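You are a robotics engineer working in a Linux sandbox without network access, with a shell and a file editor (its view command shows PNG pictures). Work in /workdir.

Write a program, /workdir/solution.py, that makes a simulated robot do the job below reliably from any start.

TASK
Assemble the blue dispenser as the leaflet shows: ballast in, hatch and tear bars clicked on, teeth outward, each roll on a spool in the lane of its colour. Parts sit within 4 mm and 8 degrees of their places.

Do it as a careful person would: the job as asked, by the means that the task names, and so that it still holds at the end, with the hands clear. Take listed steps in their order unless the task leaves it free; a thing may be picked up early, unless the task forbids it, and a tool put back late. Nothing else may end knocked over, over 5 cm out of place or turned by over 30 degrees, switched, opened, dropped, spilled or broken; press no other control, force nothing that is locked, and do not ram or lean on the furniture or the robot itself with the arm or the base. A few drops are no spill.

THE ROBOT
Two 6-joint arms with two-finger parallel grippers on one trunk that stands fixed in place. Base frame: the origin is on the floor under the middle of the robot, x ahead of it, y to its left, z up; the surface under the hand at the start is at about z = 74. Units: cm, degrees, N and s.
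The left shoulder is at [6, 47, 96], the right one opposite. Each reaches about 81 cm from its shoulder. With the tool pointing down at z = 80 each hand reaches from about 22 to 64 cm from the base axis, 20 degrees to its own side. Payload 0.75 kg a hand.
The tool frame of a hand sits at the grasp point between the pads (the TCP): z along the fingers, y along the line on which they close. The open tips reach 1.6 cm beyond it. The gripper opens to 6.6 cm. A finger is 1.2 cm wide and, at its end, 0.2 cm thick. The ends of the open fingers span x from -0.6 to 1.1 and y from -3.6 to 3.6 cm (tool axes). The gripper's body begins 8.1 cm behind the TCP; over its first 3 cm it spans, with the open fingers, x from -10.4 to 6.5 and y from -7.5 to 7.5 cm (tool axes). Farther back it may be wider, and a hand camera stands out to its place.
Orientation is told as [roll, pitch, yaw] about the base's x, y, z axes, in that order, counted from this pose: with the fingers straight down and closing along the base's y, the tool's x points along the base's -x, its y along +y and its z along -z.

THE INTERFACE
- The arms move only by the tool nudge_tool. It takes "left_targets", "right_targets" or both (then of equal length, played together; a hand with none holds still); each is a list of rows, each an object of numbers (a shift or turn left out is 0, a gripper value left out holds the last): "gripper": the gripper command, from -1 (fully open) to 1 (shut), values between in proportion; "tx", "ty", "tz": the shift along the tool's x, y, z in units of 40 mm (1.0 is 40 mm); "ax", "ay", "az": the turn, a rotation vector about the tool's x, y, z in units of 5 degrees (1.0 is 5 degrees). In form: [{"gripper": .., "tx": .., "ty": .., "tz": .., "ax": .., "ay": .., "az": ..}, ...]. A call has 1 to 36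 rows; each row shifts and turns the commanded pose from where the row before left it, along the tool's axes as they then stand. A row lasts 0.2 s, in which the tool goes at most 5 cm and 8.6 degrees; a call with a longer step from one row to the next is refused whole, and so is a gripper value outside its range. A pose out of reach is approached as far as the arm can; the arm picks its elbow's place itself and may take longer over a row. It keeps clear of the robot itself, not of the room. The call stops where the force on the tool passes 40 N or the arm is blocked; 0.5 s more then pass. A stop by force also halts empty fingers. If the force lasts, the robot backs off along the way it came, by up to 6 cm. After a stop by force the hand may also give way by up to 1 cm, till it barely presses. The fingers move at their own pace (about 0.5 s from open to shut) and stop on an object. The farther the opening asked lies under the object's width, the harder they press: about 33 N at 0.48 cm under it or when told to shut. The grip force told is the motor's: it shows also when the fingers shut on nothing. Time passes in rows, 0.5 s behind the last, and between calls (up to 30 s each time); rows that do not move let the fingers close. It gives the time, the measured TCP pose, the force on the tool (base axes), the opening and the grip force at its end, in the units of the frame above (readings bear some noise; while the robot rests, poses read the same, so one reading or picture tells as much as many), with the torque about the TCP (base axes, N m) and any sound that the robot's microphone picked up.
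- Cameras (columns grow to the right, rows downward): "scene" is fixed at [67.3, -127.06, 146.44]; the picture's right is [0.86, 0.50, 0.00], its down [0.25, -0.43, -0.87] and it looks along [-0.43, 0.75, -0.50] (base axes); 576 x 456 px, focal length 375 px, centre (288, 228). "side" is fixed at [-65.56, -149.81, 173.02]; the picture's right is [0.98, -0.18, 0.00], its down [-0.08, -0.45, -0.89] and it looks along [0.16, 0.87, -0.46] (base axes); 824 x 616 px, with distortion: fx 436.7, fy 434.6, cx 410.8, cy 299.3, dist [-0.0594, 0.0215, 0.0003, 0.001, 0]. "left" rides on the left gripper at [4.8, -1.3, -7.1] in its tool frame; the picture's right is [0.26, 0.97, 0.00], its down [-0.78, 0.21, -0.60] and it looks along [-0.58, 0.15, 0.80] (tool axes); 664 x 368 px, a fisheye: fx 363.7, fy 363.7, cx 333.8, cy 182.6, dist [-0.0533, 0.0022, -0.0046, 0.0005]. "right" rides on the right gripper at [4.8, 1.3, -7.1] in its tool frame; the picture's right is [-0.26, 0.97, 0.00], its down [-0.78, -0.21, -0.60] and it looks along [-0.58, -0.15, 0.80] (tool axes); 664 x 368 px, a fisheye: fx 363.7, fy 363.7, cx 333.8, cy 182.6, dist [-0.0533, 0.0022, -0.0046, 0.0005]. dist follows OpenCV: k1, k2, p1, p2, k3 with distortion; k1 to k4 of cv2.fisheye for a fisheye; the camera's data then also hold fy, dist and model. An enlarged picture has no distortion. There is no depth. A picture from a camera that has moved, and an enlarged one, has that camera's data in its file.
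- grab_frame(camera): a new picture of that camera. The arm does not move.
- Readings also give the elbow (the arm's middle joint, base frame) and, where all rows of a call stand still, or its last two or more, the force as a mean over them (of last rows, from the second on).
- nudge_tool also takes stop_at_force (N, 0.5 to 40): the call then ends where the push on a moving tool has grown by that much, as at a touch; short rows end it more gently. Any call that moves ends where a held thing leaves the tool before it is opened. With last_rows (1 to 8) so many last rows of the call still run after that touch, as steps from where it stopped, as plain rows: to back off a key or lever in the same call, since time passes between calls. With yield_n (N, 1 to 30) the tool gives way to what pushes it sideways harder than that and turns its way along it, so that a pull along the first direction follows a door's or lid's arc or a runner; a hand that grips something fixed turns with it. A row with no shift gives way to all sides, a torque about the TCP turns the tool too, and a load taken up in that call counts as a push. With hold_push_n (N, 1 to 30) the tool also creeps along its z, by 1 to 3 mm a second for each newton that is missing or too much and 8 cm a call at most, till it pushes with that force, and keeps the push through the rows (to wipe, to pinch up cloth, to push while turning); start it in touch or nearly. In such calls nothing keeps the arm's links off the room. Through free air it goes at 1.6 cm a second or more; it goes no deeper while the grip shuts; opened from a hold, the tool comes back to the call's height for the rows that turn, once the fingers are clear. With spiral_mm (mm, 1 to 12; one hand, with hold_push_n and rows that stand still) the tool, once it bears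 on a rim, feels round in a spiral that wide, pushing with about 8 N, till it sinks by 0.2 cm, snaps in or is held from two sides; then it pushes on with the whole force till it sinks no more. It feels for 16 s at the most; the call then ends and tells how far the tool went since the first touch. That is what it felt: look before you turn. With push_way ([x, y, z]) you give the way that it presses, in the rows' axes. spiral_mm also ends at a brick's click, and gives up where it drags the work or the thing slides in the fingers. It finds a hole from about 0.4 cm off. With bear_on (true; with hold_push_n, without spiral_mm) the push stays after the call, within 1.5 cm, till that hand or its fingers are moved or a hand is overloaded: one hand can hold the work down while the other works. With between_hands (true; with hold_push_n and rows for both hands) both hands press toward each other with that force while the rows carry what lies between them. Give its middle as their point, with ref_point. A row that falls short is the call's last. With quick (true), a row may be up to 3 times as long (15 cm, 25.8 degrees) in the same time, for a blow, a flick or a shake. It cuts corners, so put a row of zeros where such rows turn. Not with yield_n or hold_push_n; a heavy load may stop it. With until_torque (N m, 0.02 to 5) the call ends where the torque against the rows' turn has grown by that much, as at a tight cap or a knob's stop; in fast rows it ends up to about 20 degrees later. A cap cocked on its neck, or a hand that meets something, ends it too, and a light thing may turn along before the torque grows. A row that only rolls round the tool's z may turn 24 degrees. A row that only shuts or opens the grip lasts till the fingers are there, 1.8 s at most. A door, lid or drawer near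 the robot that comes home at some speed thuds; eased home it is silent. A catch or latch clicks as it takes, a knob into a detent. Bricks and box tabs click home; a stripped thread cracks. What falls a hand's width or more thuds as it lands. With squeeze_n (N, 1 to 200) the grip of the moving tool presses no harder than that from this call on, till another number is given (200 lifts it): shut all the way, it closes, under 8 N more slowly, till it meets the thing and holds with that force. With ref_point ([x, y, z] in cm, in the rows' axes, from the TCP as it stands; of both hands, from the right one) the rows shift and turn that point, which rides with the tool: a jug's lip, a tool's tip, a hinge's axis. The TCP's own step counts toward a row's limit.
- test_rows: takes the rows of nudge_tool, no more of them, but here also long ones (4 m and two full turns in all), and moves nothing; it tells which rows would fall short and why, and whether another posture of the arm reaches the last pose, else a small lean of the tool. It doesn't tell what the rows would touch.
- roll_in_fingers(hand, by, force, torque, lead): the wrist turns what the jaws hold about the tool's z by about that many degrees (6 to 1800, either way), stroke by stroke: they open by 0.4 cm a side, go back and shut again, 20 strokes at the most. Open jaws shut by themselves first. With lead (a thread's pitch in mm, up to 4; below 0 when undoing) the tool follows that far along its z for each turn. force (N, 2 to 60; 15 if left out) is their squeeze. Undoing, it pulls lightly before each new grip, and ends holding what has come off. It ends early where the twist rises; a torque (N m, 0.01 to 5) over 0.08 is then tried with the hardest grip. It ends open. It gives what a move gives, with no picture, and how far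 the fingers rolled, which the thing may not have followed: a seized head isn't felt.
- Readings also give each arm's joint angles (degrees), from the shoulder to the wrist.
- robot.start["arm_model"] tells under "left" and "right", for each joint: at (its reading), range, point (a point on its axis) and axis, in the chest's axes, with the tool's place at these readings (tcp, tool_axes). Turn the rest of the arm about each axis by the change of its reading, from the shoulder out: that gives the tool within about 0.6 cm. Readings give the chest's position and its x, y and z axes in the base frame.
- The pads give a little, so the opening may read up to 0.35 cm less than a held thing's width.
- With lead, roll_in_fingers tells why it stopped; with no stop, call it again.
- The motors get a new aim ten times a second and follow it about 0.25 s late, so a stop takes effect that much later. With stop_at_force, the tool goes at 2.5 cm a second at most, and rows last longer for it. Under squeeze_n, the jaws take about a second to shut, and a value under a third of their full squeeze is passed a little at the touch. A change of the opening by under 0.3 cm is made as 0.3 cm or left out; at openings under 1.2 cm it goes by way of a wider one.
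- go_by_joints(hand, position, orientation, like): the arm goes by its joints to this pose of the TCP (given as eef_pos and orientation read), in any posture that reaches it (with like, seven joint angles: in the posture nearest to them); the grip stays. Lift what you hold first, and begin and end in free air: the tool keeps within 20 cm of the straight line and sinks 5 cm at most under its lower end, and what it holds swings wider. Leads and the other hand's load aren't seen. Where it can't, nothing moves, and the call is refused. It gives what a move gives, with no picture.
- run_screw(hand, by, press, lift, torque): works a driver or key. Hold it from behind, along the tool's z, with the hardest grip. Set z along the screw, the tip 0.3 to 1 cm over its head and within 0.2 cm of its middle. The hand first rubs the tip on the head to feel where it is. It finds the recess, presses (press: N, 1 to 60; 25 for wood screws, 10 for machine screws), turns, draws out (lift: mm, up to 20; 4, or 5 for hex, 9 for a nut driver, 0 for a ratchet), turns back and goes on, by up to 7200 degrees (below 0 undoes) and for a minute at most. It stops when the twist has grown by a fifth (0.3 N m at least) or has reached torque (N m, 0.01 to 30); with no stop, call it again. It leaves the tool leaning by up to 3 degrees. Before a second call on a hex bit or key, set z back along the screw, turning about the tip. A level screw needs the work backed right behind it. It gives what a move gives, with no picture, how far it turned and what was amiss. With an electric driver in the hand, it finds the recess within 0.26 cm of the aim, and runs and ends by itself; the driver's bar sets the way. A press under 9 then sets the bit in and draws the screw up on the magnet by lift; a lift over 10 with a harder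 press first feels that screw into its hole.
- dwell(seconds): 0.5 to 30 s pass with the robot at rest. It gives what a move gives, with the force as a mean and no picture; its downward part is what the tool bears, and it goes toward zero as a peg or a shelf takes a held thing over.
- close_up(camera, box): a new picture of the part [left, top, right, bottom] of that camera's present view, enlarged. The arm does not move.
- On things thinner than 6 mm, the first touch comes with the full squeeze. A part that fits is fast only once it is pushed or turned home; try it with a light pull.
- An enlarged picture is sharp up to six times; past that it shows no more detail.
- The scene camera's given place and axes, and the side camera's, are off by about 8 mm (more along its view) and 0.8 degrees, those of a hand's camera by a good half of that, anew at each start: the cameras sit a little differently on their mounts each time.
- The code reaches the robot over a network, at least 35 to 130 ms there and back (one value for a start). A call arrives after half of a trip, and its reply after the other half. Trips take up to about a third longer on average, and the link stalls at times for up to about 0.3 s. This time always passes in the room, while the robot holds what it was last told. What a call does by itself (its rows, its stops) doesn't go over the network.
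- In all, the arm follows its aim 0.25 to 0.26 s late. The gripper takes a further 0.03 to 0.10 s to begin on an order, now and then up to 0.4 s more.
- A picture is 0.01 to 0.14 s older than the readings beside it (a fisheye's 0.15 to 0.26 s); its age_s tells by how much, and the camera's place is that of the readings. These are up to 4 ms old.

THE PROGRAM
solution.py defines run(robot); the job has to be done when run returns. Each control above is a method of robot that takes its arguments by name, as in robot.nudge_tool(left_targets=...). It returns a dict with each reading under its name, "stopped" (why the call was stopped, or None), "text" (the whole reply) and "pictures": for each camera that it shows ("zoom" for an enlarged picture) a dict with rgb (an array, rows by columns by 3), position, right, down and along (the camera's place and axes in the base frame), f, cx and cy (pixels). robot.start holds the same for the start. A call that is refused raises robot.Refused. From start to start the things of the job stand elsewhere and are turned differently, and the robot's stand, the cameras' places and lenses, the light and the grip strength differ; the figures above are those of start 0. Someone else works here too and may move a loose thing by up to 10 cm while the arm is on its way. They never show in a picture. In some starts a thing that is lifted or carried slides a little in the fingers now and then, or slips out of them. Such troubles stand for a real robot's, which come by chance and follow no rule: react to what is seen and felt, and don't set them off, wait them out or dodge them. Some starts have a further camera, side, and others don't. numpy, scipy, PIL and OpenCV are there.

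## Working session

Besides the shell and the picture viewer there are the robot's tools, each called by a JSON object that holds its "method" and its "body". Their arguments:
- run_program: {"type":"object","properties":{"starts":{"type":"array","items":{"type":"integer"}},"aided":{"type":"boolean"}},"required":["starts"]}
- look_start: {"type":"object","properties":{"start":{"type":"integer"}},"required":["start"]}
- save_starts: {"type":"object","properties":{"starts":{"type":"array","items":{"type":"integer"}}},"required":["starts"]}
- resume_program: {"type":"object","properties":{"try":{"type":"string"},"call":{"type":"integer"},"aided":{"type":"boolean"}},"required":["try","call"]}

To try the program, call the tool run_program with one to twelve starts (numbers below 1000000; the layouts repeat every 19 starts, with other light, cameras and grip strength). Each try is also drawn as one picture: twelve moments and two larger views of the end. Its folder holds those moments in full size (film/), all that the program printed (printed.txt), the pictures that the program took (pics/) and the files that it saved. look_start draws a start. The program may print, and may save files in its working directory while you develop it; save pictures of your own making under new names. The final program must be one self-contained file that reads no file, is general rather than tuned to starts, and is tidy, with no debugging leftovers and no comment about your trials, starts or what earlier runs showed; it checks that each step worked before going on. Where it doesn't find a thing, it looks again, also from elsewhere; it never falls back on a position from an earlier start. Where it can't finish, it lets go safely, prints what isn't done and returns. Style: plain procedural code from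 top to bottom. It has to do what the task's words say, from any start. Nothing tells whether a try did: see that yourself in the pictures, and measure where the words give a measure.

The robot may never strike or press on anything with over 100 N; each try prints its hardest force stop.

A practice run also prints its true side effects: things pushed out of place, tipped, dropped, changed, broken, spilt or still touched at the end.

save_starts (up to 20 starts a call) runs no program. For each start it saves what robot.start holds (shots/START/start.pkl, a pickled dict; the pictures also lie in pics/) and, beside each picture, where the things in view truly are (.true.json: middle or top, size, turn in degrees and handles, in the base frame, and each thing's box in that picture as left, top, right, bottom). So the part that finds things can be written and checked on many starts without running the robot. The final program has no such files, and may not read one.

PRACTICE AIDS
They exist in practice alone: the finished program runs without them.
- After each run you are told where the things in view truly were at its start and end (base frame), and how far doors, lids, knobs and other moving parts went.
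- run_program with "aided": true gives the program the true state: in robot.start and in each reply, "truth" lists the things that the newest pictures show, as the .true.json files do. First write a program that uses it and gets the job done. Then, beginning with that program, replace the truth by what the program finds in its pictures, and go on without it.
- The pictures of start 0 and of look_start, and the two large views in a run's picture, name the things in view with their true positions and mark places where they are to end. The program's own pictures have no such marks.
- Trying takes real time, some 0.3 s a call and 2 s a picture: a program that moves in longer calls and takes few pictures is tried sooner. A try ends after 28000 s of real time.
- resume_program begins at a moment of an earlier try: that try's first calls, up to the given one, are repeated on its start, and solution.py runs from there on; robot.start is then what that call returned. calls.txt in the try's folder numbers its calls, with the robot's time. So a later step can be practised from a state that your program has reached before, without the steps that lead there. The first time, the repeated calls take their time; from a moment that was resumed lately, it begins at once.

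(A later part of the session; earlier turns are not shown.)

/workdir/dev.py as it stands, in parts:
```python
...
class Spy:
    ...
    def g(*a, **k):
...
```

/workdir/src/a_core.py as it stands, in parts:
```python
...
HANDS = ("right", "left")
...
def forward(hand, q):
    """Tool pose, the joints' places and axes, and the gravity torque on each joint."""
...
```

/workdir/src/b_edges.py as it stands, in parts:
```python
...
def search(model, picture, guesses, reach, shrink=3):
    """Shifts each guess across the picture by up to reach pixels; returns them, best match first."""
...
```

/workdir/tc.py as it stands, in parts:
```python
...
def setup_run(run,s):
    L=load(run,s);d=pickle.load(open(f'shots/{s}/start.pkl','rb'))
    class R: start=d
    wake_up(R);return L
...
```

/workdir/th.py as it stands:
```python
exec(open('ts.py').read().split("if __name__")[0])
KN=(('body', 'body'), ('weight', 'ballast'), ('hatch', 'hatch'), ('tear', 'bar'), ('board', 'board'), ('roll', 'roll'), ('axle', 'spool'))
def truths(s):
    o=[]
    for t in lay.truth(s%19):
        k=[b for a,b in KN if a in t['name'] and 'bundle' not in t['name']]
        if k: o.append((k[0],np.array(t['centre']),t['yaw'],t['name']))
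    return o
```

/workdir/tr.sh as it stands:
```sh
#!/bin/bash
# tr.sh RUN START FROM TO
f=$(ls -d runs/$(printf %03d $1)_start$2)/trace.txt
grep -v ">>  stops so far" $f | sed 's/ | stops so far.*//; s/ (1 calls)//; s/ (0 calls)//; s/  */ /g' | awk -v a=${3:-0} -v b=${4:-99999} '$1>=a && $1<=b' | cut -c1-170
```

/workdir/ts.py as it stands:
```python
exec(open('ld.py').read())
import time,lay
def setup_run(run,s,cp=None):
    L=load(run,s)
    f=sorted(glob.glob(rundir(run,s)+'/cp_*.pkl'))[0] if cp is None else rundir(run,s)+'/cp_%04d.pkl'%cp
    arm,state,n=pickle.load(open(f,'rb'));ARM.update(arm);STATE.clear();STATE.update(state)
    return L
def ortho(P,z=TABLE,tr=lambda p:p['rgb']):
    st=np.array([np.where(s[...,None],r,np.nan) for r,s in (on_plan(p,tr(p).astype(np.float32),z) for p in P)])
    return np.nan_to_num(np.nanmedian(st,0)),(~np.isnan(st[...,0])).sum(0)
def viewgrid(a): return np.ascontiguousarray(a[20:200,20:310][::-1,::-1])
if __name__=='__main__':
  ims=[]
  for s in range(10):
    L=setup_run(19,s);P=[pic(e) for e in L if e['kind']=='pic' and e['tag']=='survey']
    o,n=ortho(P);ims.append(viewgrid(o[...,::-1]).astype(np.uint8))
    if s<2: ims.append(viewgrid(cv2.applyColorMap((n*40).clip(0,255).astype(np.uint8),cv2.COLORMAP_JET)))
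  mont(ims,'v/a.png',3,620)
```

{"method": "run_program", "body": {"starts": [0,1,2,3,4,5,7,8,9,10,11,12], "aided": true}}

```text
start 0: the program ran to its end; ended at 318 s after 149 calls; force stops 1, the hardest at 49 N; side effects: none; picture: runs/024_start0/film.png
truly, at the start (base frame, cm): blue dispenser body middle [48.7, 1.8, 78.6], turned -71.0 degrees; axle spool middle [38.3, 17.6, 76.7], turned 97.0 degrees; cream stay tape roll middle [70.6, -33.5, 75.5], turned 12.0 degrees; axle spool middle [50.8, 33.2, 76.2], turned -39.0 degrees; purple stay tape roll middle [65.6, 34.3, 75.5], turned -18.0 degrees; axle spool middle [58.1, 19.9, 76.7], turned 97.0 degrees; red stay tape roll middle [30.3, 27.9, 75.5], turned 93.0 degrees; iron ballast weight middle [56.1, -29.0, 75.0], turned 65.0 degrees; steel tear bar middle [37.4, -25.6, 74.5], turned 122.0 degrees; steel tear bar middle [41.0, -14.9, 74.5], turned 68.0 degrees; steel tear bar middle [55.4, -17.6, 74.5], turned 159.0 degrees; black ballast hatch middle [65.8, -18.3, 74.9], turned 50.0 degrees; spool board middle [48.2, 18.8, 74.6], turned -83.0 degrees
truly, at the end (base frame, cm): blue dispenser body middle [48.6, 1.7, 78.6], turned -70.0 degrees; axle spool middle [38.3, 17.6, 76.7], turned 97.0 degrees; cream stay tape roll middle [70.6, -33.5, 75.5], turned 12.0 degrees; axle spool middle [50.8, 33.2, 76.2], turned -39.0 degrees; purple stay tape roll middle [65.6, 34.3, 75.5], turned -18.0 degrees; axle spool middle [58.1, 19.9, 76.7], turned 97.0 degrees; red stay tape roll middle [30.3, 27.9, 75.5], turned 93.0 degrees; iron ballast weight middle [43.6, 0.0, 76.4], turned 109.0 degrees; steel tear bar middle [46.7, -27.6, 74.8], turned 90.0 degrees; steel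 tear bar middle [41.0, -14.9, 74.5], turned 68.0 degrees; steel tear bar middle [55.4, -17.6, 74.5], turned 159.0 degrees; black ballast hatch middle [43.6, 0.0, 78.5], turned 110.0 degrees; long partition middle [50.4, -60.9, 76.8], turned -82.0 degrees; long partition middle [54.9, -60.2, 76.8], turned -82.0 degrees; spool board middle [48.2, 18.8, 74.6], turned -83.0 degrees; short partition middle [59.3, -59.6, 76.8], turned -82.0 degrees
Stopped, as 35 is not a number from 1 to 30. Not done: a tear bar, a tear bar, a tear bar, the roll of lane 1, the roll of lane 2, the roll of lane 3.
seated 2 calls 148 real 592

start 1: the program ran to its end; ended at 296 s after 137 calls; force stops 1, the hardest at 42 N; side effects: none; picture: runs/024_start1/film.png
truly, at the start (base frame, cm): blue dispenser body middle [52.6, -4.6, 78.6], turned -119.0 degrees; axle spool middle [32.7, 3.2, 76.2], turned -172.0 degrees; cream stay tape roll middle [49.4, -38.4, 75.5], turned -5.0 degrees; axle spool middle [55.6, 23.0, 76.2], turned 55.0 degrees; purple stay tape roll middle [71.2, 22.4, 75.5], turned 4.0 degrees; axle spool middle [59.0, 11.5, 76.7], turned 80.0 degrees; red stay tape roll middle [37.2, 28.4, 75.5], turned 44.0 degrees; iron ballast weight middle [53.0, -23.8, 75.0], turned 34.0 degrees; steel tear bar middle [27.2, -10.5, 74.5], turned 9.0 degrees; steel tear bar middle [60.3, -34.3, 74.5], turned -85.0 degrees; steel tear bar middle [41.0, -20.8, 74.5], turned -143.0 degrees; black ballast hatch middle [31.0, -38.7, 74.9], turned -51.0 degrees; spool board middle [49.1, 13.2, 74.6], turned -100.0 degrees
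truly, at the end (base frame, cm): blue dispenser body middle [52.6, -4.6, 78.6], turned -119.0 degrees; axle spool middle [32.7, 3.2, 76.2], turned -172.0 degrees; cream stay tape roll middle [49.4, -38.4, 75.5], turned -5.0 degrees; axle spool middle [55.6, 23.0, 76.2], turned 55.0 degrees; purple stay tape roll middle [71.2, 22.4, 75.5], turned 4.0 degrees; axle spool middle [59.0, 11.5, 76.7], turned 80.0 degrees; red stay tape roll middle [37.2, 28.4, 75.5], turned 44.0 degrees; iron ballast weight middle [48.0, -2.0, 76.4], turned 61.0 degrees; steel tear bar middle [27.2, -10.5, 74.5], turned 9.0 degrees; steel tear bar middle [60.3, -34.3, 74.5], turned -85.0 degrees; steel tear bar middle [41.0, -20.8, 74.5], turned -143.0 degrees; black ballast hatch middle [32.8, -30.8, 74.9], turned 172.0 degrees; long partition middle [27.2, -62.5, 76.8], turned -100.0 degrees; long partition middle [31.7, -63.2, 76.8], turned -100.0 degrees; short partition middle [36.1, -64.0, 76.8], turned -100.0 degrees; slotted partition stand middle [36.1, -64.0, 75.0], turned -100.0 degrees
Stopped, as 35 is not a number from 1 to 30. Not done: the hatch, a tear bar, a tear bar, a tear bar, the roll of lane 1, the roll of lane 2, the roll of lane 3.
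seated 1 calls 136 real 596

start 2: the program ran to its end; ended at 329 s after 159 calls; force stops 1, the hardest at 41 N; side effects: none; picture: runs/024_start2/film.png
truly, at the start (base frame, cm): blue dispenser body middle [50.1, -2.2, 78.6], turned -97.0 degrees; axle spool middle [45.2, 15.3, 76.7], turned 89.0 degrees; cream stay tape roll middle [73.4, -35.3, 75.5], turned -127.0 degrees; axle spool middle [55.2, 15.0, 76.7], turned 89.0 degrees; purple stay tape roll middle [56.6, 27.5, 75.5], turned 81.0 degrees; axle spool middle [65.2, 14.8, 76.7], turned 89.0 degrees; red stay tape roll middle [40.2, 29.2, 75.5], turned 120.0 degrees; iron ballast weight middle [59.1, -20.6, 75.0], turned -99.0 degrees; steel tear bar middle [50.2, -18.9, 74.5], turned 128.0 degrees; steel tear bar middle [52.0, -31.3, 74.5], turned 127.0 degrees; steel tear bar middle [48.1, -43.7, 74.5], turned 169.0 degrees; black ballast hatch middle [41.0, -22.1, 74.9], turned 101.0 degrees; spool board middle [55.2, 15.0, 74.6], turned -91.0 degrees
truly, at the end (base frame, cm): blue dispenser body middle [50.0, -2.2, 78.6], turned -97.0 degrees; axle spool middle [45.2, 15.3, 76.7], turned 89.0 degrees; cream stay tape roll middle [73.4, -35.3, 75.5], turned -127.0 degrees; axle spool middle [55.2, 15.0, 76.7], turned 89.0 degrees; purple stay tape roll middle [56.6, 27.5, 75.5], turned 81.0 degrees; axle spool middle [65.2, 14.8, 76.7], turned 89.0 degrees; red stay tape roll middle [40.2, 29.2, 75.5], turned 120.0 degrees; iron ballast weight middle [44.8, -1.6, 76.4], turned -97.0 degrees; steel tear bar middle [50.2, -18.9, 74.5], turned 128.0 degrees; steel tear bar middle [52.0, -31.3, 74.5], turned 127.0 degrees; steel tear bar middle [48.1, -43.7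, 74.5], turned 169.0 degrees; black ballast hatch middle [60.2, -44.0, 74.9], turned 0.0 degrees; long partition middle [43.9, -64.0, 76.8], turned -91.0 degrees; long partition middle [48.4, -64.0, 76.8], turned -91.0 degrees; short partition middle [52.9, -64.1, 76.8], turned -91.0 degrees; slotted partition stand middle [52.9, -64.1, 75.0], turned -91.0 degrees
Looking again, as the fingers missed the ballast.
Stopped, as 35 is not a number from 1 to 30. Not done: the hatch, a tear bar, a tear bar, a tear bar, the roll of lane 1, the roll of lane 2, the roll of lane 3.
seated 1 calls 158 real 619

start 3: the program ran to its end; ended at 1459 s after 753 calls; force stops 0; side effects: none; picture: runs/024_start3/film.png
truly, at the start (base frame, cm): blue dispenser body middle [47.0, -9.1, 78.6], turned -78.0 degrees; axle spool middle [36.9, 5.8, 76.7], turned 101.0 degrees; cream stay tape roll middle [51.2, -31.1, 75.5], turned -36.0 degrees; axle spool middle [46.8, 7.7, 76.7], turned 101.0 degrees; purple stay tape roll middle [55.9, 21.9, 75.5], turned 83.0 degrees; axle spool middle [56.6, 9.5, 76.7], turned 101.0 degrees; red stay tape roll middle [31.2, 18.3, 75.5], turned 97.0 degrees; iron ballast weight middle [31.6, -11.7, 75.0], turned 83.0 degrees; steel tear bar middle [40.0, -34.3, 74.5], turned -16.0 degrees; steel tear bar middle [62.9, -24.5, 74.5], turned 172.0 degrees; steel tear bar middle [33.9, -28.5, 74.5], turned -79.0 degrees; black ballast hatch middle [61.1, -49.5, 74.9], turned 165.0 degrees; spool board middle [46.8, 7.7, 74.6], turned -79.0 degrees
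truly, at the end (base frame, cm): blue dispenser body middle [47.0, -9.1, 78.6], turned -78.0 degrees; axle spool middle [49.5, -2.8, 81.2], turned 11.0 degrees; cream stay tape roll middle [49.5, -2.8, 81.0], turned -169.0 degrees; axle spool middle [50.7, -8.3, 81.2], turned 12.0 degrees; purple stay tape roll middle [50.7, -8.3, 81.1], turned -168.0 degrees; axle spool middle [51.8, -13.7, 81.2], turned -168.0 degrees; red stay tape roll middle [51.8, -13.7, 81.1], turned 12.0 degrees; iron ballast weight middle [41.7, -10.1, 76.4], turned 102.0 degrees; steel tear bar middle [36.3, -5.6, 81.8], turned -78.0 degrees; steel tear bar middle [37.5, -11.1, 81.8], turned -79.0 degrees; steel tear bar middle [38.7, -16.6, 81.8], turned -78.0 degrees; black ballast hatch middle [41.8, -10.2, 78.5], turned -78.0 degrees; long partition middle [48.8, -70.7, 76.8], turned -81.0 degrees; long partition middle [53.3, -70.0, 76.8], turned -81.0 degrees; spool board middle [46.3, 8.9, 74.6], turned -80.0 degrees
Looking again, as the fingers missed the reel.
Looking again, as the fingers missed the reel.
Looking again, as the spool does not go into the board.
seated 8 calls 753 real 2939

start 4: the program ran to its end; ended at 398 s after 193 calls; force stops 1, the hardest at 40 N; side effects: none; picture: runs/024_start4/film.png
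truly, at the start (base frame, cm): blue dispenser body middle [50.7, -0.3, 78.6], turned -99.0 degrees; axle spool middle [43.5, 17.7, 76.7], turned 80.0 degrees; cream stay tape roll middle [52.8, -31.3, 75.5], turned -24.0 degrees; axle spool middle [34.3, 9.2, 76.2], turned -98.0 degrees; purple stay tape roll middle [62.9, 26.4, 75.5], turned 176.0 degrees; axle spool middle [63.3, 14.4, 76.7], turned 80.0 degrees; red stay tape roll middle [40.7, 31.1, 75.5], turned -6.0 degrees; iron ballast weight middle [37.2, -29.5, 75.0], turned 133.0 degrees; steel tear bar middle [37.3, -18.9, 74.5], turned 110.0 degrees; steel tear bar middle [30.6, -17.7, 74.5], turned 82.0 degrees; steel tear bar middle [38.1, -12.2, 74.5], turned -110.0 degrees; black ballast hatch middle [65.5, -9.6, 74.9], turned 79.0 degrees; spool board middle [53.4, 16.1, 74.6], turned -100.0 degrees
truly, at the end (base frame, cm): blue dispenser body middle [50.7, 0.0, 78.6], turned -100.0 degrees; axle spool middle [43.5, 17.7, 76.7], turned 80.0 degrees; cream stay tape roll middle [52.8, -31.3, 75.5], turned -24.0 degrees; axle spool middle [34.3, 9.2, 76.2], turned -98.0 degrees; purple stay tape roll middle [62.9, 26.4, 75.5], turned 176.0 degrees; axle spool middle [63.3, 14.4, 76.7], turned 80.0 degrees; red stay tape roll middle [40.7, 31.1, 75.5], turned -6.0 degrees; iron ballast weight middle [45.5, 1.0, 76.4], turned -100.0 degrees; steel tear bar middle [37.3, -18.9, 74.5], turned 110.0 degrees; steel tear bar middle [30.6, -17.7, 74.5], turned 82.0 degrees; steel tear bar middle [38.1, -12.2, 74.5], turned -110.0 degrees; black ballast hatch middle [57.4, -47.0, 74.9], turned -1.0 degrees; long partition middle [30.0, -60.0, 76.8], turned -101.0 degrees; long partition middle [34.5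, -60.9, 76.8], turned -101.0 degrees; short partition middle [38.9, -61.7, 76.8], turned -101.0 degrees; slotted partition stand middle [38.9, -61.7, 75.0], turned -101.0 degrees
Looking again, as the fingers missed the ballast.
Stopped, as 35 is not a number from 1 to 30. Not done: the hatch, a tear bar, a tear bar, a tear bar, the roll of lane 1, the roll of lane 2, the roll of lane 3.
seated 1 calls 192 real 734

start 5: the program ran to its end; ended at 63 s after 28 calls; force stops 0; side effects: none; picture: runs/024_start5/film.png
truly, at the start (base frame, cm): blue dispenser body middle [52.4, -20.2, 78.6], turned 104.0 degrees; axle spool middle [36.9, -4.2, 76.7], turned 95.0 degrees; cream stay tape roll middle [70.8, -42.8, 75.5], turned -68.0 degrees; axle spool middle [46.9, -3.3, 76.7], turned 95.0 degrees; purple stay tape roll middle [55.6, 11.2, 75.5], turned 8.0 degrees; axle spool middle [56.9, -2.5, 76.7], turned 95.0 degrees; red stay tape roll middle [33.4, 7.8, 75.5], turned 179.0 degrees; iron ballast weight middle [68.1, -60.6, 75.0], turned -19.0 degrees; steel tear bar middle [60.3, -40.8, 74.5], turned -45.0 degrees; steel tear bar middle [68.6, -31.1, 74.5], turned -69.0 degrees; steel tear bar middle [54.6, -36.4, 74.5], turned -172.0 degrees; black ballast hatch middle [51.7, -55.1, 74.9], turned -10.0 degrees; spool board middle [46.9, -3.3, 74.6], turned -85.0 degrees
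truly, at the end (base frame, cm): blue dispenser body middle [52.4, -20.2, 78.6], turned 104.0 degrees; axle spool middle [36.9, -4.2, 76.7], turned 95.0 degrees; cream stay tape roll middle [70.8, -42.8, 75.5], turned -68.0 degrees; axle spool middle [46.9, -3.3, 76.7], turned 95.0 degrees; purple stay tape roll middle [55.6, 11.2, 75.5], turned 8.0 degrees; axle spool middle [56.9, -2.5, 76.7], turned 95.0 degrees; red stay tape roll middle [33.4, 7.8, 75.5], turned 179.0 degrees; iron ballast weight middle [68.1, -60.6, 75.0], turned -19.0 degrees; steel tear bar middle [60.3, -40.8, 74.5], turned -45.0 degrees; steel tear bar middle [68.6, -31.1, 74.5], turned -69.0 degrees; steel tear bar middle [54.6, -36.4, 74.5], turned -172.0 degrees; black ballast hatch middle [51.7, -55.1, 74.9], turned -10.0 degrees
Stopped, as the dispenser was not found. Not done: the ballast, the hatch, a tear bar, a tear bar, a tear bar, the roll of lane 1, the roll of lane 2, the roll of lane 3.
seated 0 calls 28 real 90

start 7: the program ran to its end; ended at 481 s after 222 calls; force stops 1, the hardest at 42 N; side effects: none; picture: runs/024_start7/film.png
truly, at the start (base frame, cm): blue dispenser body middle [53.1, 4.9, 78.6], turned -88.0 degrees; axle spool middle [34.7, -3.5, 76.2], turned -179.0 degrees; cream stay tape roll middle [62.8, -37.0, 75.5], turned -34.0 degrees; axle spool middle [41.9, 20.3, 76.7], turned 98.0 degrees; purple stay tape roll middle [56.8, 33.8, 75.5], turned -177.0 degrees; axle spool middle [51.8, 21.6, 76.7], turned 98.0 degrees; red stay tape roll middle [37.7, 34.3, 75.5], turned -28.0 degrees; iron ballast weight middle [44.5, -20.4, 75.0], turned 99.0 degrees; steel tear bar middle [53.9, -10.8, 74.5], turned 103.0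 degrees; steel tear bar middle [48.0, -8.8, 74.5], turned -142.0 degrees; steel tear bar middle [31.6, -15.2, 74.5], turned 72.0 degrees; black ballast hatch middle [55.9, -18.4, 74.9], turned -149.0 degrees; spool board middle [41.9, 20.3, 74.6], turned -82.0 degrees
truly, at the end (base frame, cm): blue dispenser body middle [53.2, 4.9, 78.6], turned -88.0 degrees; axle spool middle [34.7, -3.5, 76.2], turned -179.0 degrees; cream stay tape roll middle [62.8, -37.0, 75.5], turned -34.0 degrees; axle spool middle [41.9, 20.3, 76.7], turned 98.0 degrees; purple stay tape roll middle [56.8, 33.8, 75.5], turned -177.0 degrees; axle spool middle [51.8, 21.6, 76.7], turned 98.0 degrees; red stay tape roll middle [37.7, 34.3, 75.5], turned -28.0 degrees; iron ballast weight middle [47.9, 4.7, 76.4], turned -89.0 degrees; steel tear bar middle [53.9, -10.8, 74.5], turned 103.0 degrees; steel tear bar middle [48.0, -8.8, 74.5], turned -142.0 degrees; steel tear bar middle [38.0, -32.7, 74.5], turned 109.0 degrees; black ballast hatch middle [47.9, 4.7, 78.5], turned 92.0 degrees; long partition middle [40.3, -58.7, 76.8], turned -88.0 degrees; long partition middle [44.8, -58.5, 76.8], turned -88.0 degrees; short partition middle [49.3, -58.4, 76.8], turned -88.0 degrees; spool board middle [41.9, 20.3, 74.6], turned -82.0 degrees
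Looking again, as the hatch is not where it was.
Stopped, as 35 is not a number from 1 to 30. Not done: a tear bar, a tear bar, a tear bar, the roll of lane 1, the roll of lane 2, the roll of lane 3.
seated 2 calls 221 real 853

start 8: the program ran to its end; ended at 1058 s after 522 calls; force stops 1, the hardest at 40 N; side effects: none; picture: runs/024_start8/film.png
truly, at the start (base frame, cm): blue dispenser body middle [38.7, -7.8, 78.6], turned -100.0 degrees; axle spool middle [35.1, 11.9, 76.7], turned 73.0 degrees; cream stay tape roll middle [50.8, -47.5, 75.5], turned -94.0 degrees; axle spool middle [44.7, 9.0, 76.7], turned 73.0 degrees; purple stay tape roll middle [70.2, 19.6, 75.5], turned 145.0 degrees; axle spool middle [54.2, 6.0, 76.7], turned 73.0 degrees; red stay tape roll middle [43.1, 23.8, 75.5], turned 127.0 degrees; iron ballast weight middle [50.1, -31.1, 75.0], turned 23.0 degrees; steel tear bar middle [52.6, -16.1, 74.5], turned 93.0 degrees; steel tear bar middle [39.7, -41.7, 74.5], turned 85.0 degrees; steel tear bar middle [36.3, -25.0, 74.5], turned -138.0 degrees; black ballast hatch middle [32.7, -37.3, 74.9], turned -98.0 degrees; spool board middle [44.7, 9.0, 74.6], turned -107.0 degrees; dispenser leaflet middle [70.8, -14.4, 87.3], turned -101.0 degrees
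truly, at the end (base frame, cm): blue dispenser body middle [38.6, -7.8, 78.6], turned -100.0 degrees; axle spool middle [43.2, -2.9, 81.2], turned -9.0 degrees; cream stay tape roll middle [43.2, -2.8, 81.0], turned -9.0 degrees; axle spool middle [41.4, -13.8, 81.2], turned -10.0 degrees; purple stay tape roll middle [42.4, -8.3, 81.0], turned 170.0 degrees; axle spool middle [42.3, -8.3, 81.2], turned 171.0 degrees; red stay tape roll middle [41.3, -13.8, 81.0], turned 171.0 degrees; iron ballast weight middle [33.3, -6.9, 76.4], turned 80.0 degrees; steel tear bar middle [29.0, -6.2, 81.8], turned -100.0 degrees; steel tear bar middle [30.0, -0.6, 81.8], turned -100.0 degrees; steel tear bar middle [28.1, -11.7, 81.8], turned -99.0 degrees; black ballast hatch middle [33.4, -6.9, 78.5], turned -99.0 degrees; long partition middle [23.9, -65.0, 76.8], turned -101.0 degrees; long partition middle [28.3, -65.9, 76.8], turned -101.0 degrees; short partition middle [32.8, -66.8, 76.8], turned -101.0 degrees; slotted partition stand middle [32.8, -66.8, 75.0], turned -101.0 degrees
Looking again, as the ballast is not where it was.
Looking again, as the spool is not where it was.
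seated 8 calls 522 real 2126

start 9: the program ran to its end; ended at 536 s after 283 calls; force stops 0; side effects: none; picture: runs/024_start9/film.png
truly, at the start (base frame, cm): blue dispenser body middle [42.9, -0.1, 78.6], turned -83.0 degrees; axle spool middle [28.9, 14.5, 76.7], turned 93.0 degrees; cream stay tape roll middle [51.9, -40.3, 75.5], turned 179.0 degrees; axle spool middle [38.9, 15.1, 76.7], turned 93.0 degrees; purple stay tape roll middle [55.8, 32.3, 75.5], turned 149.0 degrees; axle spool middle [48.9, 15.7, 76.7], turned 93.0 degrees; red stay tape roll middle [29.7, 26.0, 75.5], turned -84.0 degrees; iron ballast weight middle [34.5, -32.2, 75.0], turned -164.0 degrees; steel tear bar middle [60.6, -16.8, 74.5], turned 140.0 degrees; steel tear bar middle [59.7, -7.8, 74.5], turned -27.0 degrees; steel tear bar middle [41.8, -23.7, 74.5], turned 71.0 degrees; black ballast hatch middle [48.6, -19.7, 74.9], turned 105.0 degrees; spool board middle [38.9, 15.1, 74.6], turned -87.0 degrees
truly, at the end (base frame, cm): blue dispenser body middle [43.0, -0.1, 78.6], turned -83.0 degrees; axle spool middle [28.9, 14.5, 76.7], turned 93.0 degrees; cream stay tape roll middle [51.9, -40.3, 75.5], turned 179.0 degrees; axle spool middle [38.9, 15.1, 76.7], turned 93.0 degrees; purple stay tape roll middle [55.8, 32.3, 75.5], turned 149.0 degrees; axle spool middle [48.9, 15.7, 76.7], turned 93.0 degrees; red stay tape roll middle [29.7, 26.0, 75.5], turned -84.0 degrees; iron ballast weight middle [37.7, -0.6, 76.4], turned -83.0 degrees; steel tear bar middle [33.3, -1.3, 81.8], turned -83.0 degrees; steel tear bar middle [36.0, -31.9, 74.8], turned -93.0 degrees; steel tear bar middle [34.0, -6.8, 81.8], turned -83.0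 degrees; black ballast hatch middle [37.7, -0.7, 78.5], turned 97.0 degrees; short partition middle [60.2, -60.7, 76.8], turned -84.0 degrees; short partition middle [55.7, -61.2, 76.8], turned -84.0 degrees; bundle of white board middle [86.1, -40.2, 76.7], turned -87.0 degrees; spool board middle [38.9, 15.1, 74.6], turned -87.0 degrees
Looking again, as the bar could not be brought to its place.
Looking again, as no bar is in sight.
Looking again, as no bar is in sight.
Looking again, as no bar is in sight.
  File "solution.py", line 1774, in attempt   File "solution.py", line 1882, in recover RuntimeError: too many recoveries
seated 4 calls 283 real 988

start 10: the program ran to its end; ended at 345 s after 157 calls; force stops 0; side effects: none; picture: runs/024_start10/film.png
truly, at the start (base frame, cm): blue dispenser body middle [53.5, 0.6, 78.6], turned 4.0 degrees; axle spool middle [32.9, 19.5, 76.7], turned 88.0 degrees; cream stay tape roll middle [54.7, -34.8, 75.5], turned -169.0 degrees; axle spool middle [31.4, 4.6, 76.2], turned 117.0 degrees; purple stay tape roll middle [50.8, 30.8, 75.5], turned -87.0 degrees; axle spool middle [52.9, 19.0, 76.7], turned 88.0 degrees; red stay tape roll middle [35.7, 34.2, 75.5], turned 121.0 degrees; iron ballast weight middle [35.1, -23.4, 75.0], turned -86.0 degrees; steel tear bar middle [45.9, -16.4, 74.5], turned 89.0 degrees; steel tear bar middle [33.8, -39.0, 74.5], turned -71.0 degrees; steel tear bar middle [27.8, -26.8, 74.5], turned -1.0 degrees; black ballast hatch middle [36.2, -13.0, 74.9], turned 9.0 degrees; spool board middle [42.9, 19.2, 74.6], turned -92.0 degrees
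truly, at the end (base frame, cm): blue dispenser body middle [53.5, 0.6, 78.6], turned 4.0 degrees; axle spool middle [32.9, 19.5, 76.7], turned 88.0 degrees; cream stay tape roll middle [54.7, -34.8, 75.5], turned -169.0 degrees; axle spool middle [31.4, 4.6, 76.2], turned 117.0 degrees; purple stay tape roll middle [50.8, 30.8, 75.5], turned -87.0 degrees; axle spool middle [52.9, 19.0, 76.7], turned 88.0 degrees; red stay tape roll middle [35.7, 34.2, 75.5], turned 121.0 degrees; iron ballast weight middle [54.0, -4.8, 76.4], turned -176.0 degrees; steel tear bar middle [45.9, -16.4, 74.5], turned 89.0 degrees; steel tear bar middle [33.8, -39.0, 74.5], turned -71.0 degrees; steel tear bar middle [36.3, -26.6, 74.5], turned 118.0 degrees; black ballast hatch middle [53.9, -4.8, 78.5], turned 4.0 degrees; long partition middle [35.6, -61.2, 76.8], turned -89.0 degrees; long partition middle [40.1, -61.1, 76.8], turned -89.0 degrees; short partition middle [44.6, -61.1, 76.8], turned -89.0 degrees; slotted partition stand middle [44.6, -61.1, 75.0], turned -89.0 degrees
Stopped, as 35 is not a number from 1 to 30. Not done: a tear bar, a tear bar, a tear bar, the roll of lane 1, the roll of lane 2, the roll of lane 3.
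seated 2 calls 156 real 608

start 11: the program ran to its end; ended at 377 s after 206 calls; force stops 0; side effects: none; picture: runs/024_start11/film.png
truly, at the start (base frame, cm): blue dispenser body middle [42.4, -6.0, 78.6], turned 87.0 degrees; axle spool middle [38.5, 10.7, 76.7], turned 86.0 degrees; cream stay tape roll middle [66.2, -42.6, 75.5], turned -10.0 degrees; axle spool middle [48.5, 10.0, 76.7], turned 86.0 degrees; purple stay tape roll middle [55.0, 23.5, 75.5], turned 113.0 degrees; axle spool middle [61.9, -9.0, 76.2], turned -109.0 degrees; red stay tape roll middle [37.7, 27.7, 75.5], turned -72.0 degrees; iron ballast weight middle [39.6, -30.0, 75.0], turned -14.0 degrees; steel tear bar middle [34.9, -37.5, 74.5], turned 139.0 degrees; steel tear bar middle [34.6, -23.8, 74.5], turned -50.0 degrees; steel tear bar middle [50.0, -26.0, 74.5], turned 40.0 degrees; black ballast hatch middle [60.8, -21.5, 74.9], turned -29.0 degrees; spool board middle [48.5, 10.0, 74.6], turned -94.0 degrees
truly, at the end (base frame, cm): blue dispenser body middle [42.4, -6.0, 78.6], turned 87.0 degrees; axle spool middle [38.5, 10.7, 76.7], turned 86.0 degrees; cream stay tape roll middle [66.2, -42.6, 75.5], turned -10.0 degrees; axle spool middle [48.5, 10.0, 76.7], turned 86.0 degrees; purple stay tape roll middle [55.0, 23.5, 75.5], turned 113.0 degrees; axle spool middle [61.9, -9.0, 76.2], turned -109.0 degrees; red stay tape roll middle [37.7, 27.7, 75.5], turned -72.0 degrees; iron ballast weight middle [39.0, -33.2, 75.0], turned -10.0 degrees; steel tear bar middle [34.9, -37.5, 74.5], turned 139.0 degrees; steel tear bar middle [34.6, -23.8, 74.5], turned -50.0 degrees; steel tear bar middle [50.0, -26.0, 74.5], turned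 40.0 degrees; black ballast hatch middle [60.8, -21.5, 74.9], turned -29.0 degrees; long partition middle [36.5, -67.4, 76.8], turned -92.0 degrees; long partition middle [41.0, -67.6, 76.8], turned -92.0 degrees; short partition middle [45.5, -67.8, 76.8], turned -92.0 degrees; slotted partition stand middle [45.5, -67.8, 75.0], turned -92.0 degrees
Looking again, as the fingers missed the ballast.
Looking again, as the fingers missed the ballast.
Looking again, as the fingers missed the ballast.
Looking again, as the fingers missed the ballast.
  File "solution.py", line 1774, in attempt   File "solution.py", line 1882, in recover RuntimeError: too many recoveries
seated 0 calls 206 real 686

start 12: the program ran to its end; ended at 424 s after 209 calls; force stops 0; side effects: none; picture: runs/024_start12/film.png
truly, at the start (base frame, cm): blue dispenser body middle [49.9, -14.9, 78.6], turned -101.0 degrees; axle spool middle [38.1, 3.0, 76.7], turned 101.0 degrees; cream stay tape roll middle [64.9, -47.4, 75.5], turned -23.0 degrees; axle spool middle [34.8, -31.1, 76.2], turned -89.0 degrees; purple stay tape roll middle [66.3, 21.9, 75.5], turned 53.0 degrees; axle spool middle [57.7, 6.9, 76.7], turned 101.0 degrees; red stay tape roll middle [45.0, 19.4, 75.5], turned -7.0 degrees; iron ballast weight middle [50.1, -34.7, 75.0], turned -15.0 degrees; steel tear bar middle [47.4, -41.6, 74.5], turned -50.0 degrees; steel tear bar middle [32.2, -4.5, 74.5], turned 19.0 degrees; steel tear bar middle [33.9, -52.1, 74.5], turned -159.0 degrees; black ballast hatch middle [68.9, -19.0, 74.9], turned 71.0 degrees; spool board middle [47.9, 5.0, 74.6], turned -79.0 degrees
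truly, at the end (base frame, cm): blue dispenser body middle [49.9, -14.9, 78.6], turned -101.0 degrees; axle spool middle [38.1, 3.0, 76.7], turned 101.0 degrees; cream stay tape roll middle [64.9, -47.4, 75.5], turned -23.0 degrees; axle spool middle [34.8, -31.1, 76.2], turned -89.0 degrees; purple stay tape roll middle [66.3, 21.9, 75.5], turned 53.0 degrees; axle spool middle [57.7, 6.9, 76.7], turned 101.0 degrees; red stay tape roll middle [45.0, 19.4, 75.5], turned -7.0 degrees; iron ballast weight middle [44.6, -13.8, 76.4], turned 79.0 degrees; steel tear bar middle [47.4, -41.6, 74.5], turned -50.0 degrees; steel tear bar middle [32.2, -4.5, 74.5], turned 19.0 degrees; steel tear bar middle [33.9, -52.1, 74.5], turned -159.0 degrees; black ballast hatch middle [71.6, -13.1, 74.9], turned 71.0 degrees; short partition middle [56.0, -72.8, 76.8], turned -93.0 degrees; short partition middle [51.5, -72.5, 76.8], turned -93.0 degrees; bundle of white board middle [84.9, -56.8, 76.7], turned -96.0 degrees; short partition middle [47.0, -72.3, 76.8], turned -93.0 degrees
Looking again, as the hatch is not where it was.
Looking again, as no grasp brings the hatch to its place.
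Looking again, as no grasp brings the hatch to its place.
Looking again, as no grasp brings the hatch to its place.
  File "solution.py", line 1774, in attempt   File "solution.py", line 1882, in recover RuntimeError: too many recoveries
seated 1 calls 209 real 750
```

```bash
cd /workdir; for s in 0 1 2 4 7 10; do echo "== $s"; ./tr.sh 24 $s | grep -v "fit \|settle" | tail -14 | grep -v "set_aside\|END\|let_go\|press [13]/" | cut -c1-200; done
```

```text
== 0
 130 line_up bar body [ 0. -9.5 7. ] 1.00
 133 see_seat [0.05 0.55 2.69] ang 1.1
 136 see_seat [0.01 0.07 1.01] ang 0.5
 137 dip 0.25: [0.01 0.05 0.46] ang 0.8
 138 press 4/6 [-0.02 0.14 0.26] ang 1.0 F [-1.7, -4.3, 8.6]
 139 press 22/10 [-0.02 0.28 0.1 ] ang 1.6 F [-4.4, -5.7, 24.5]
 140 >> stopped in row 6 (right hand): the force on the tool passed its limit at 49 N (the readings are from after the stop); the commanded pose is now the measured one s
 140 press 30/10 [-0.03 0.29 0.07] ang 1.9 F [-0.9, 1.4, 4.7]
== 1
 117 line_up hatch body [ 0. -5.4 3.3] 0.90
 119 see_seat [0.04 0.04 1.67] ang 1.5
 125 see_seat [-0.05 -0.02 0.93] ang 0.5
 126 dip 0.25: [ 0.02 -0.06 0.26] ang 0.5
 127 press 4/6 [-0.02 -0.02 0.24] ang 0.5 F [-2.8, -4.2, 8.8]
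 128 press 22/10 [-0.11 0.04 0.14] ang 0.6 F [-15.7, -15.9, 25.8]
 129 >> stopped in row 9 (right hand): the force on the tool passed its limit at 42 N (the readings are from after the stop); the commanded pose is now the measured one s
 129 press 30/10 [-0.4 -0.01 -0.08] ang 1.2 F [1.3, 2.9, 4.9]
== 2
 142 line_up hatch body [ 0. -5.4 3.3] 0.90
 144 see_seat [-0.09 0.08 2.26] ang 1.6
 147 see_seat [-0.02 -0.02 0.87] ang 0.3
 148 dip 0.25: [ 0.03 -0.19 0.46] ang 0.6
 149 press 4/6 [-0.03 -0.03 0.18] ang 0.7 F [-2.0, -3.5, 9.8]
 150 press 22/10 [-0.11 0.04 0.14] ang 0.8 F [-9.7, -13.6, 25.5]
 151 >> stopped in row 7 (right hand): the force on the tool passed its limit at 41 N (the readings are from after the stop); the commanded pose is now the measured one s
 151 press 30/10 [-0.2 -0.01 0.04] ang 1.1 F [-0.9, -2.5, 4.1]
== 4
 177 see_seat [-0.08 -0.08 1.01] ang 0.5
 180 see_seat [0.06 0.04 0.99] ang 0.8
 182 wiggle [-0.1 0.02 0.24] ang 0.6
 182 dip 0.25: [-0.1 0.02 0.24] ang 0.6 (2 calls)
 183 press 4/6 [-0.15 0.05 0.17] ang 0.7 F [-1.7, -4.2, 11.3]
 184 press 22/10 [-0.43 0.21 0.12] ang 1.5 F [-13.7, -18.2, 25.1]
 185 >> stopped in row 4 (right hand): the force on the tool passed its limit at 40 N (the readings are from after the stop); the commanded pose is now the measured one s
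 185 press 30/10 [-0.63 0.24 0.14] ang 1.9 F [2.0, 0.3, 5.5]
== 7
 200 plan (-7.49 (0 right w3.4/t25 None) place 2)
 200 line_up bar body [ 5.6 -9.5 7. ] 1.00
 203 see_seat [-0.04 -0.05 2.74] ang 0.6
 209 see_seat [0.04 0.05 1.05] ang 0.4
 210 dip 0.25: [-0.02 -0.04 0.38] ang 0.5
 211 press 4/6 [-0.13 -0.05 0.3 ] ang 0.4 F [-0.7, 0.6, 8.1]
 212 press 22/10 [-0.17 0.23 0.09] ang 1.1 F [-9.4, -8.5, 24.3]
 213 press 30/10 [-0.78 1.22 -0.28] ang 3.9 F [-8.0, -10.8, 31.3]
== 10
 140 plan (-6.29 (0 right w3.4/t1 None) place 0)
 140 line_up bar body [-5.6 -9.5 7. ] 1.00
 142 see_seat [ 0.03 -0.13 2.05] ang 1.1
 145 see_seat [ 0.07 -0.02 0.97] ang 0.3
 146 dip 0.25: [0.06 0.06 0.53] ang 0.4
 147 press 4/6 [0.09 0.03 0.49] ang 0.4 F [3.8, 1.2, 11.8]
 148 press 22/10 [ 0.12 0.12 -0.02] ang 0.8 F [-3.5, -3.5, 25.9]
 149 press 30/10 [ 0.13 0.2 -0.14] ang 1.1 F [-3.8, -5.7, 34.0]
```

```bash
cd /workdir && cat > ck.py <<'E'
import sys,re,glob
for d in sorted(sum([glob.glob('runs/%03d_start*'%int(r)) for r in sys.argv[1:]],[])):
    on=False;out=[]
    for l in open(d+'/trace.txt'):
        l=re.sub(' +',' ',l.strip()).replace('[ ','[').replace(' ]',']')
        if ' plan ' in l: g=re.findall(r'(right|left) (w\S+)',l)
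        if 'line_up' in l:
            on='line_up hatch' in l or 'line_up bar' in l
            if on: out.append('\n%s %s %s %s:'%(d[5:].replace('start',''),l.split()[0],l.split()[2],' '.join(g[0])))
        elif on and 'heard' in l: out.append('<'+l.split('heard:')[1].split('|')[0].strip()[:28]+'>')
        elif on and re.search('press (22|30|1[0-9]|2[0-9])/',l):
            m=re.search(r'press (\d+)/\d+ (\[.*?\]).*F (\[.*?\])',l);F=eval(m[3]);out.append('%s%s F%.0f/%.0f'%(m[1],m[2],(F[0]**2+F[1]**2)**.5,F[2]))
        elif 'let_go' in l or 'set_aside' in l: on=False
    print(' '.join(out),end='')
E
python3 ck.py 22 24; echo; cat runs/024*/trace.txt | grep -o "heard:[^|]*" | sed 's/[0-9.]* s//g' | sort | uniq -c
```

```text
022_13 99 hatch right w1.1/t13: <snap> 30[0.16 -0.02 0.2] F1/6 
022_13 129 bar right w3.4/t1: <snap> 30[0.07 0.19 -0.27] F1/34 
022_13 162 bar right w3.4/t14: <snap> 30[0.09 0.12 -0.28] F3/34 
022_13 185 bar right w3.4/t13: <snap> 30[0.15 0.24 -0.39] F10/34
022_6 102 hatch right w1.1/t0: <snap> 30[-0.07 0.18 0.09] F14/35 
022_6 133 bar right w3.4/t14: <snap> 30[-0. 0.14 -0.17] F8/36 
022_6 162 bar right w3.4/t1: <snap> 30[-0. 0.21 -0.2] F10/35 
022_6 184 bar right w3.4/t1: <snap> 30[0.05 0.18 -0.27] F4/34
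024_0 107 hatch right w1.1/t26: <snap> 22[-0.04 0.09 0.06] F15/26 
024_0 130 bar right w3.4/t14: 22[-0.02 0.28 0.1] F7/24 30[-0.03 0.29 0.07] F2/5
024_1 117 hatch right w1.1/t14: 22[-0.11 0.04 0.14] F22/26 30[-0.4 -0.01 -0.08] F3/5
024_10 117 hatch right w1.1/t26: <snap> 22[0.03 0.08 0.12] F13/21 
024_10 140 bar right w3.4/t1: 22[0.12 0.12 -0.02] F5/26 30[0.13 0.2 -0.14] F7/34
024_2 142 hatch right w1.1/t14: 22[-0.11 0.04 0.14] F17/26 30[-0.2 -0.01 0.04] F3/4
024_3 104 hatch right w1.1/t0: <snap> 22[0.08 0.05 0.11] F8/24 
024_3 128 bar right w3.4/t0: <snap> 22[-0.03 0.09 -0.16] F4/24 
024_3 159 bar right w3.4/t1: <snap> 22[-0.05 0.13 -0.01] F7/25 
024_3 187 bar right w3.4/t24: <snap> 22[0.03 -0.03 -0.16] F2/24
024_4 166 hatch right w1.1/t26: 22[-0.43 0.21 0.12] F23/25 30[-0.63 0.24 0.14] F2/6
024_7 172 hatch left w1.1/t14: 22[0.1 0.18 0.22] F11/26 <snap> 30[0.08 0.1 0.11] F2/5 
024_7 200 bar right w3.4/t25: 22[-0.17 0.23 0.09] F13/24 30[-0.78 1.22 -0.28] F13/31
024_8 132 hatch right w1.1/t13: <snap> 22[0.04 0.07 0.] F3/24 
024_8 159 bar right w3.4/t2: <snap> 22[-0. 0.11 -0.06] F6/24 
024_8 185 bar right w3.4/t2: <snap> 22[-0.08 0.07 -0.06] F8/22 
024_8 219 bar right w3.4/t1: <snap> 22[-0.05 0.06 0.04] F8/24
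024_9 95 hatch right w1.1/t1: <snap> 22[-0.01 0.09 0.08] F6/24 
024_9 128 bar right w3.4/t1: <snap> 22[-0.07 0.06 0.01] F12/25 
024_9 201 bar right w3.4/t12: <snap> 22[-0.02 -0.02 -0.07] F4/24
     13 heard:nap
      1 heard:nap 
```

```bash
cd /workdir && cat > t9.py <<'E'
exec(open('th.py').read())
def jac(h,q):
    T,pl,ax,_=forward(h,q);return np.c_[np.cross(ax,T[:3,3]-pl)/100,ax].T
for s in (0,1,3,4,8,10):
    L=setup_run(24,s)
    for h in HANDS:
        X=[];Y=[];prev=None
        for e in L:
            if e['kind']!='nudge_tool' or h+'_targets' not in e['kw']: continue
            if 'hold_push_n' in e['kw'] or e['r']['stopped']: prev=None;continue
            q=e['arm'][h]['q'];tau=-jac(h,q).T@np.r_[e['r'][h+'_contact_force'],e['r'][h+'_ft_torque']];lag=e['arm'][h]['command']-q
            if prev: X.append(lag-prev[0]);Y.append(tau-prev[1])
            prev=(lag,tau)
        X,Y=np.array(X),np.array(Y)
        if len(X)>30: print(s,h,len(X),np.degrees((X*Y).sum(0)/(X*X).sum(0)),np.array([np.corrcoef(X[:,j],Y[:,j])[0,1] for j in range(6)]))
E
python3 t9.py
```

```text
0 right 70 [ 60.58  90.29 180.77 -13.97  12.8    0.05] [ 0.28  0.7   0.51 -0.26  0.05  0.01]
1 right 60 [ 25.49  70.67  64.75  13.99 113.09   0.22] [0.12 0.53 0.18 0.25 0.4  0.08]
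3 right 266 [35.6  69.61 88.51 12.78 19.14  0.4 ] [0.22 0.55 0.29 0.25 0.08 0.06]
3 left 226 [-0.87 35.04 10.56  1.35 10.96 -0.03] [-0.03  0.4   0.12  0.07  0.1  -0.01]
4 right 94 [33.43 67.86 92.87  9.34  0.73  0.1 ] [0.12 0.63 0.35 0.23 0.   0.07]
8 right 232 [-6.56 37.45 11.24  8.29  8.78  0.04] [-0.09  0.43  0.09  0.29  0.14  0.04]
8 left 95 [  8.75  71.74 100.21   9.16  18.97   0.61] [0.07 0.6  0.35 0.21 0.08 0.14]
10 right 70 [51.88 59.87 -2.37  8.77 34.56 -0.12] [ 0.22  0.6  -0.01  0.21  0.27 -0.16]
```

```bash
cd /workdir && cat > t9.py <<'E'
exec(open('th.py').read())
def jac(h,q):
    T,pl,ax,_=forward(h,q);return np.c_[np.cross(ax,T[:3,3]-pl)/100,ax].T
for s in (3,8):
    L=setup_run(24,s)
    for h in HANDS:
        X=[];Y=[];prev=None;A=[]
        for e in L:
            if e['kind']!='nudge_tool' or h+'_targets' not in e['kw']: continue
            if 'hold_push_n' in e['kw'] or e['r']['stopped'] or len(e['kw'][h+'_targets'])>7: prev=None;continue
            q=e['arm'][h]['q'];tau=-jac(h,q).T@np.r_[e['r'][h+'_contact_force'],e['r'][h+'_ft_torque']];lag=e['arm'][h]['command']-q
            if prev: X.append(lag-prev[0]);Y.append(tau-prev[1])
            prev=(lag,tau);A.append(tau)
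        X,Y=np.array(X),np.array(Y)
        if len(X)>30: print(s,h,len(X),np.degrees((X*Y).sum(0)/(X*X).sum(0)),np.array([np.corrcoef(X[:,j],Y[:,j])[0,1] for j in range(6)]),np.percentile(A,[5,95],axis=0).round(2).tolist())
L=setup_run(24,4)
for e in L:
    if e['kind']=='nudge_tool' and 176<=e['n']<=186:
        h='right';q=e['arm'][h]['q'];print(e['n'],q,-jac(h,q).T@np.r_[e['r'][h+'_contact_force'],e['r'][h+'_ft_torque']],e['r'][h+'_contact_force'],e['r'][h+'_ft_torque'])
        if e['n']==184: print(e['r']['text'][:400])
E
python3 t9.py
```

```text
3 right 170 [100.32  88.57 135.46   4.21   7.61   1.68] [0.51 0.65 0.41 0.08 0.03 0.15] [[-1.04, -3.6, -5.49, -0.33, -3.62, -0.08], [1.74, 3.29, 4.48, 0.42, 3.36, 0.07]]
3 left 136 [  4.28  94.18 137.91  23.23  21.74   2.05] [0.02 0.69 0.46 0.26 0.1  0.17] [[-0.79, -3.89, -3.65, -0.36, -2.62, -0.08], [1.0, 3.14, 5.31, 0.28, 3.68, 0.08]]
8 right 143 [ 57.6   92.63 188.67   8.84  -1.51   0.87] [ 0.21  0.71  0.52  0.13 -0.01  0.08] [[-0.7, -3.33, -4.75, -0.35, -3.39, -0.07], [0.77, 2.8, 3.41, 0.3, 2.82, 0.06]]
8 left 38 [-54.1  102.98 131.33   9.78 183.39  -0.18] [-0.09  0.79  0.28  0.12  0.57 -0.02] [[-1.26, -3.82, -5.03, -0.48, -3.41, -0.09], [1.9, 3.17, 3.46, 0.64, 2.62, 0.06]]
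176 [ 46.59  48.65  65.73  17.53  45.38 -47.03] [-0.04  2.92  2.38 -0.19  0.63  0.03] [2.7, 3.1, 4.4] [-0.31, 0.24, 0.11]
178 [ 46.61  48.63  65.83  17.4   46.33 -47.62] [-0.1  -3.05 -0.92  0.07  0.49 -0.06] [1.6, 2.6, -6.3] [0.21, -0.23, -0.15]
179 [ 46.62  48.57  65.92  16.98  45.06 -47.47] [ 0.19 -3.82 -2.53  0.19 -0.8  -0.06] [-0.5, -1.2, -5.6] [-0.07, 0.25, 0.04]
181 [ 46.71  49.06  65.78  17.77  43.8  -47.69] [-0.16  2.34  0.8  -0.03 -0.29  0.06] [-1.3, -1.4, 4.7] [-0.24, 0.11, 0.09]
182 [ 46.56  49.36  66.14  18.1   43.86 -48.23] [-0.58 -0.04 -2.69  0.04 -1.98 -0.02] [-8.6, -8.9, 3.0] [0.11, -0.04, -0.03]
183 [ 46.58  49.45  66.14  18.14  43.62 -48.26] [ 0.67  5.51  1.87 -0.07 -0.7  -0.01] [-1.7, -4.2, 11.3] [-0.52, 0.49, 0.16]
184 [ 46.52  49.62  66.23  18.9   42.54 -48.77] [ 0.47 10.97  0.9  -0.22 -3.12 -0.08] [-13.7, -18.2, 25.1] [-0.54, 0.58, 0.12]
clock: 370.5
left_eef_pos: [28.98, 42.01, 98.04]
left_orientation: [-0.8, -1.2, -0.9]
left_contact_force: [8.9, -3.3, 1.8]
left_mean force: [9.44, -3.12, 2.1]
left_ft_torque: [-0.02, 0.16, 0.05]
left_opening: 6.59
left_grasp_force: 0.1
left_joint angles: [11.8, -22.3, 0.0, 127.8, 0.6, 73.2, 10.7]
left_elbow: [0.17, 48.2, 125.98]
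right_eef_pos: [45.06, 0.55, 79.91]
right_orientation: [-3.7, -26.0, 
185 [ 46.53  49.72  66.18  19.42  42.12 -49.22] [ 0.93  3.67  2.44 -0.04  0.79 -0.03] [2.0, 0.3, 5.5] [-0.05, -0.1, -0.09]
186 [ 1.04 38.48 68.07 -2.19 73.53 -0.44] [-0.16  2.73  2.27 -0.09  0.41 -0.03] [3.9, 0.4, 5.3] [0.06, 0.37, -0.04]
```

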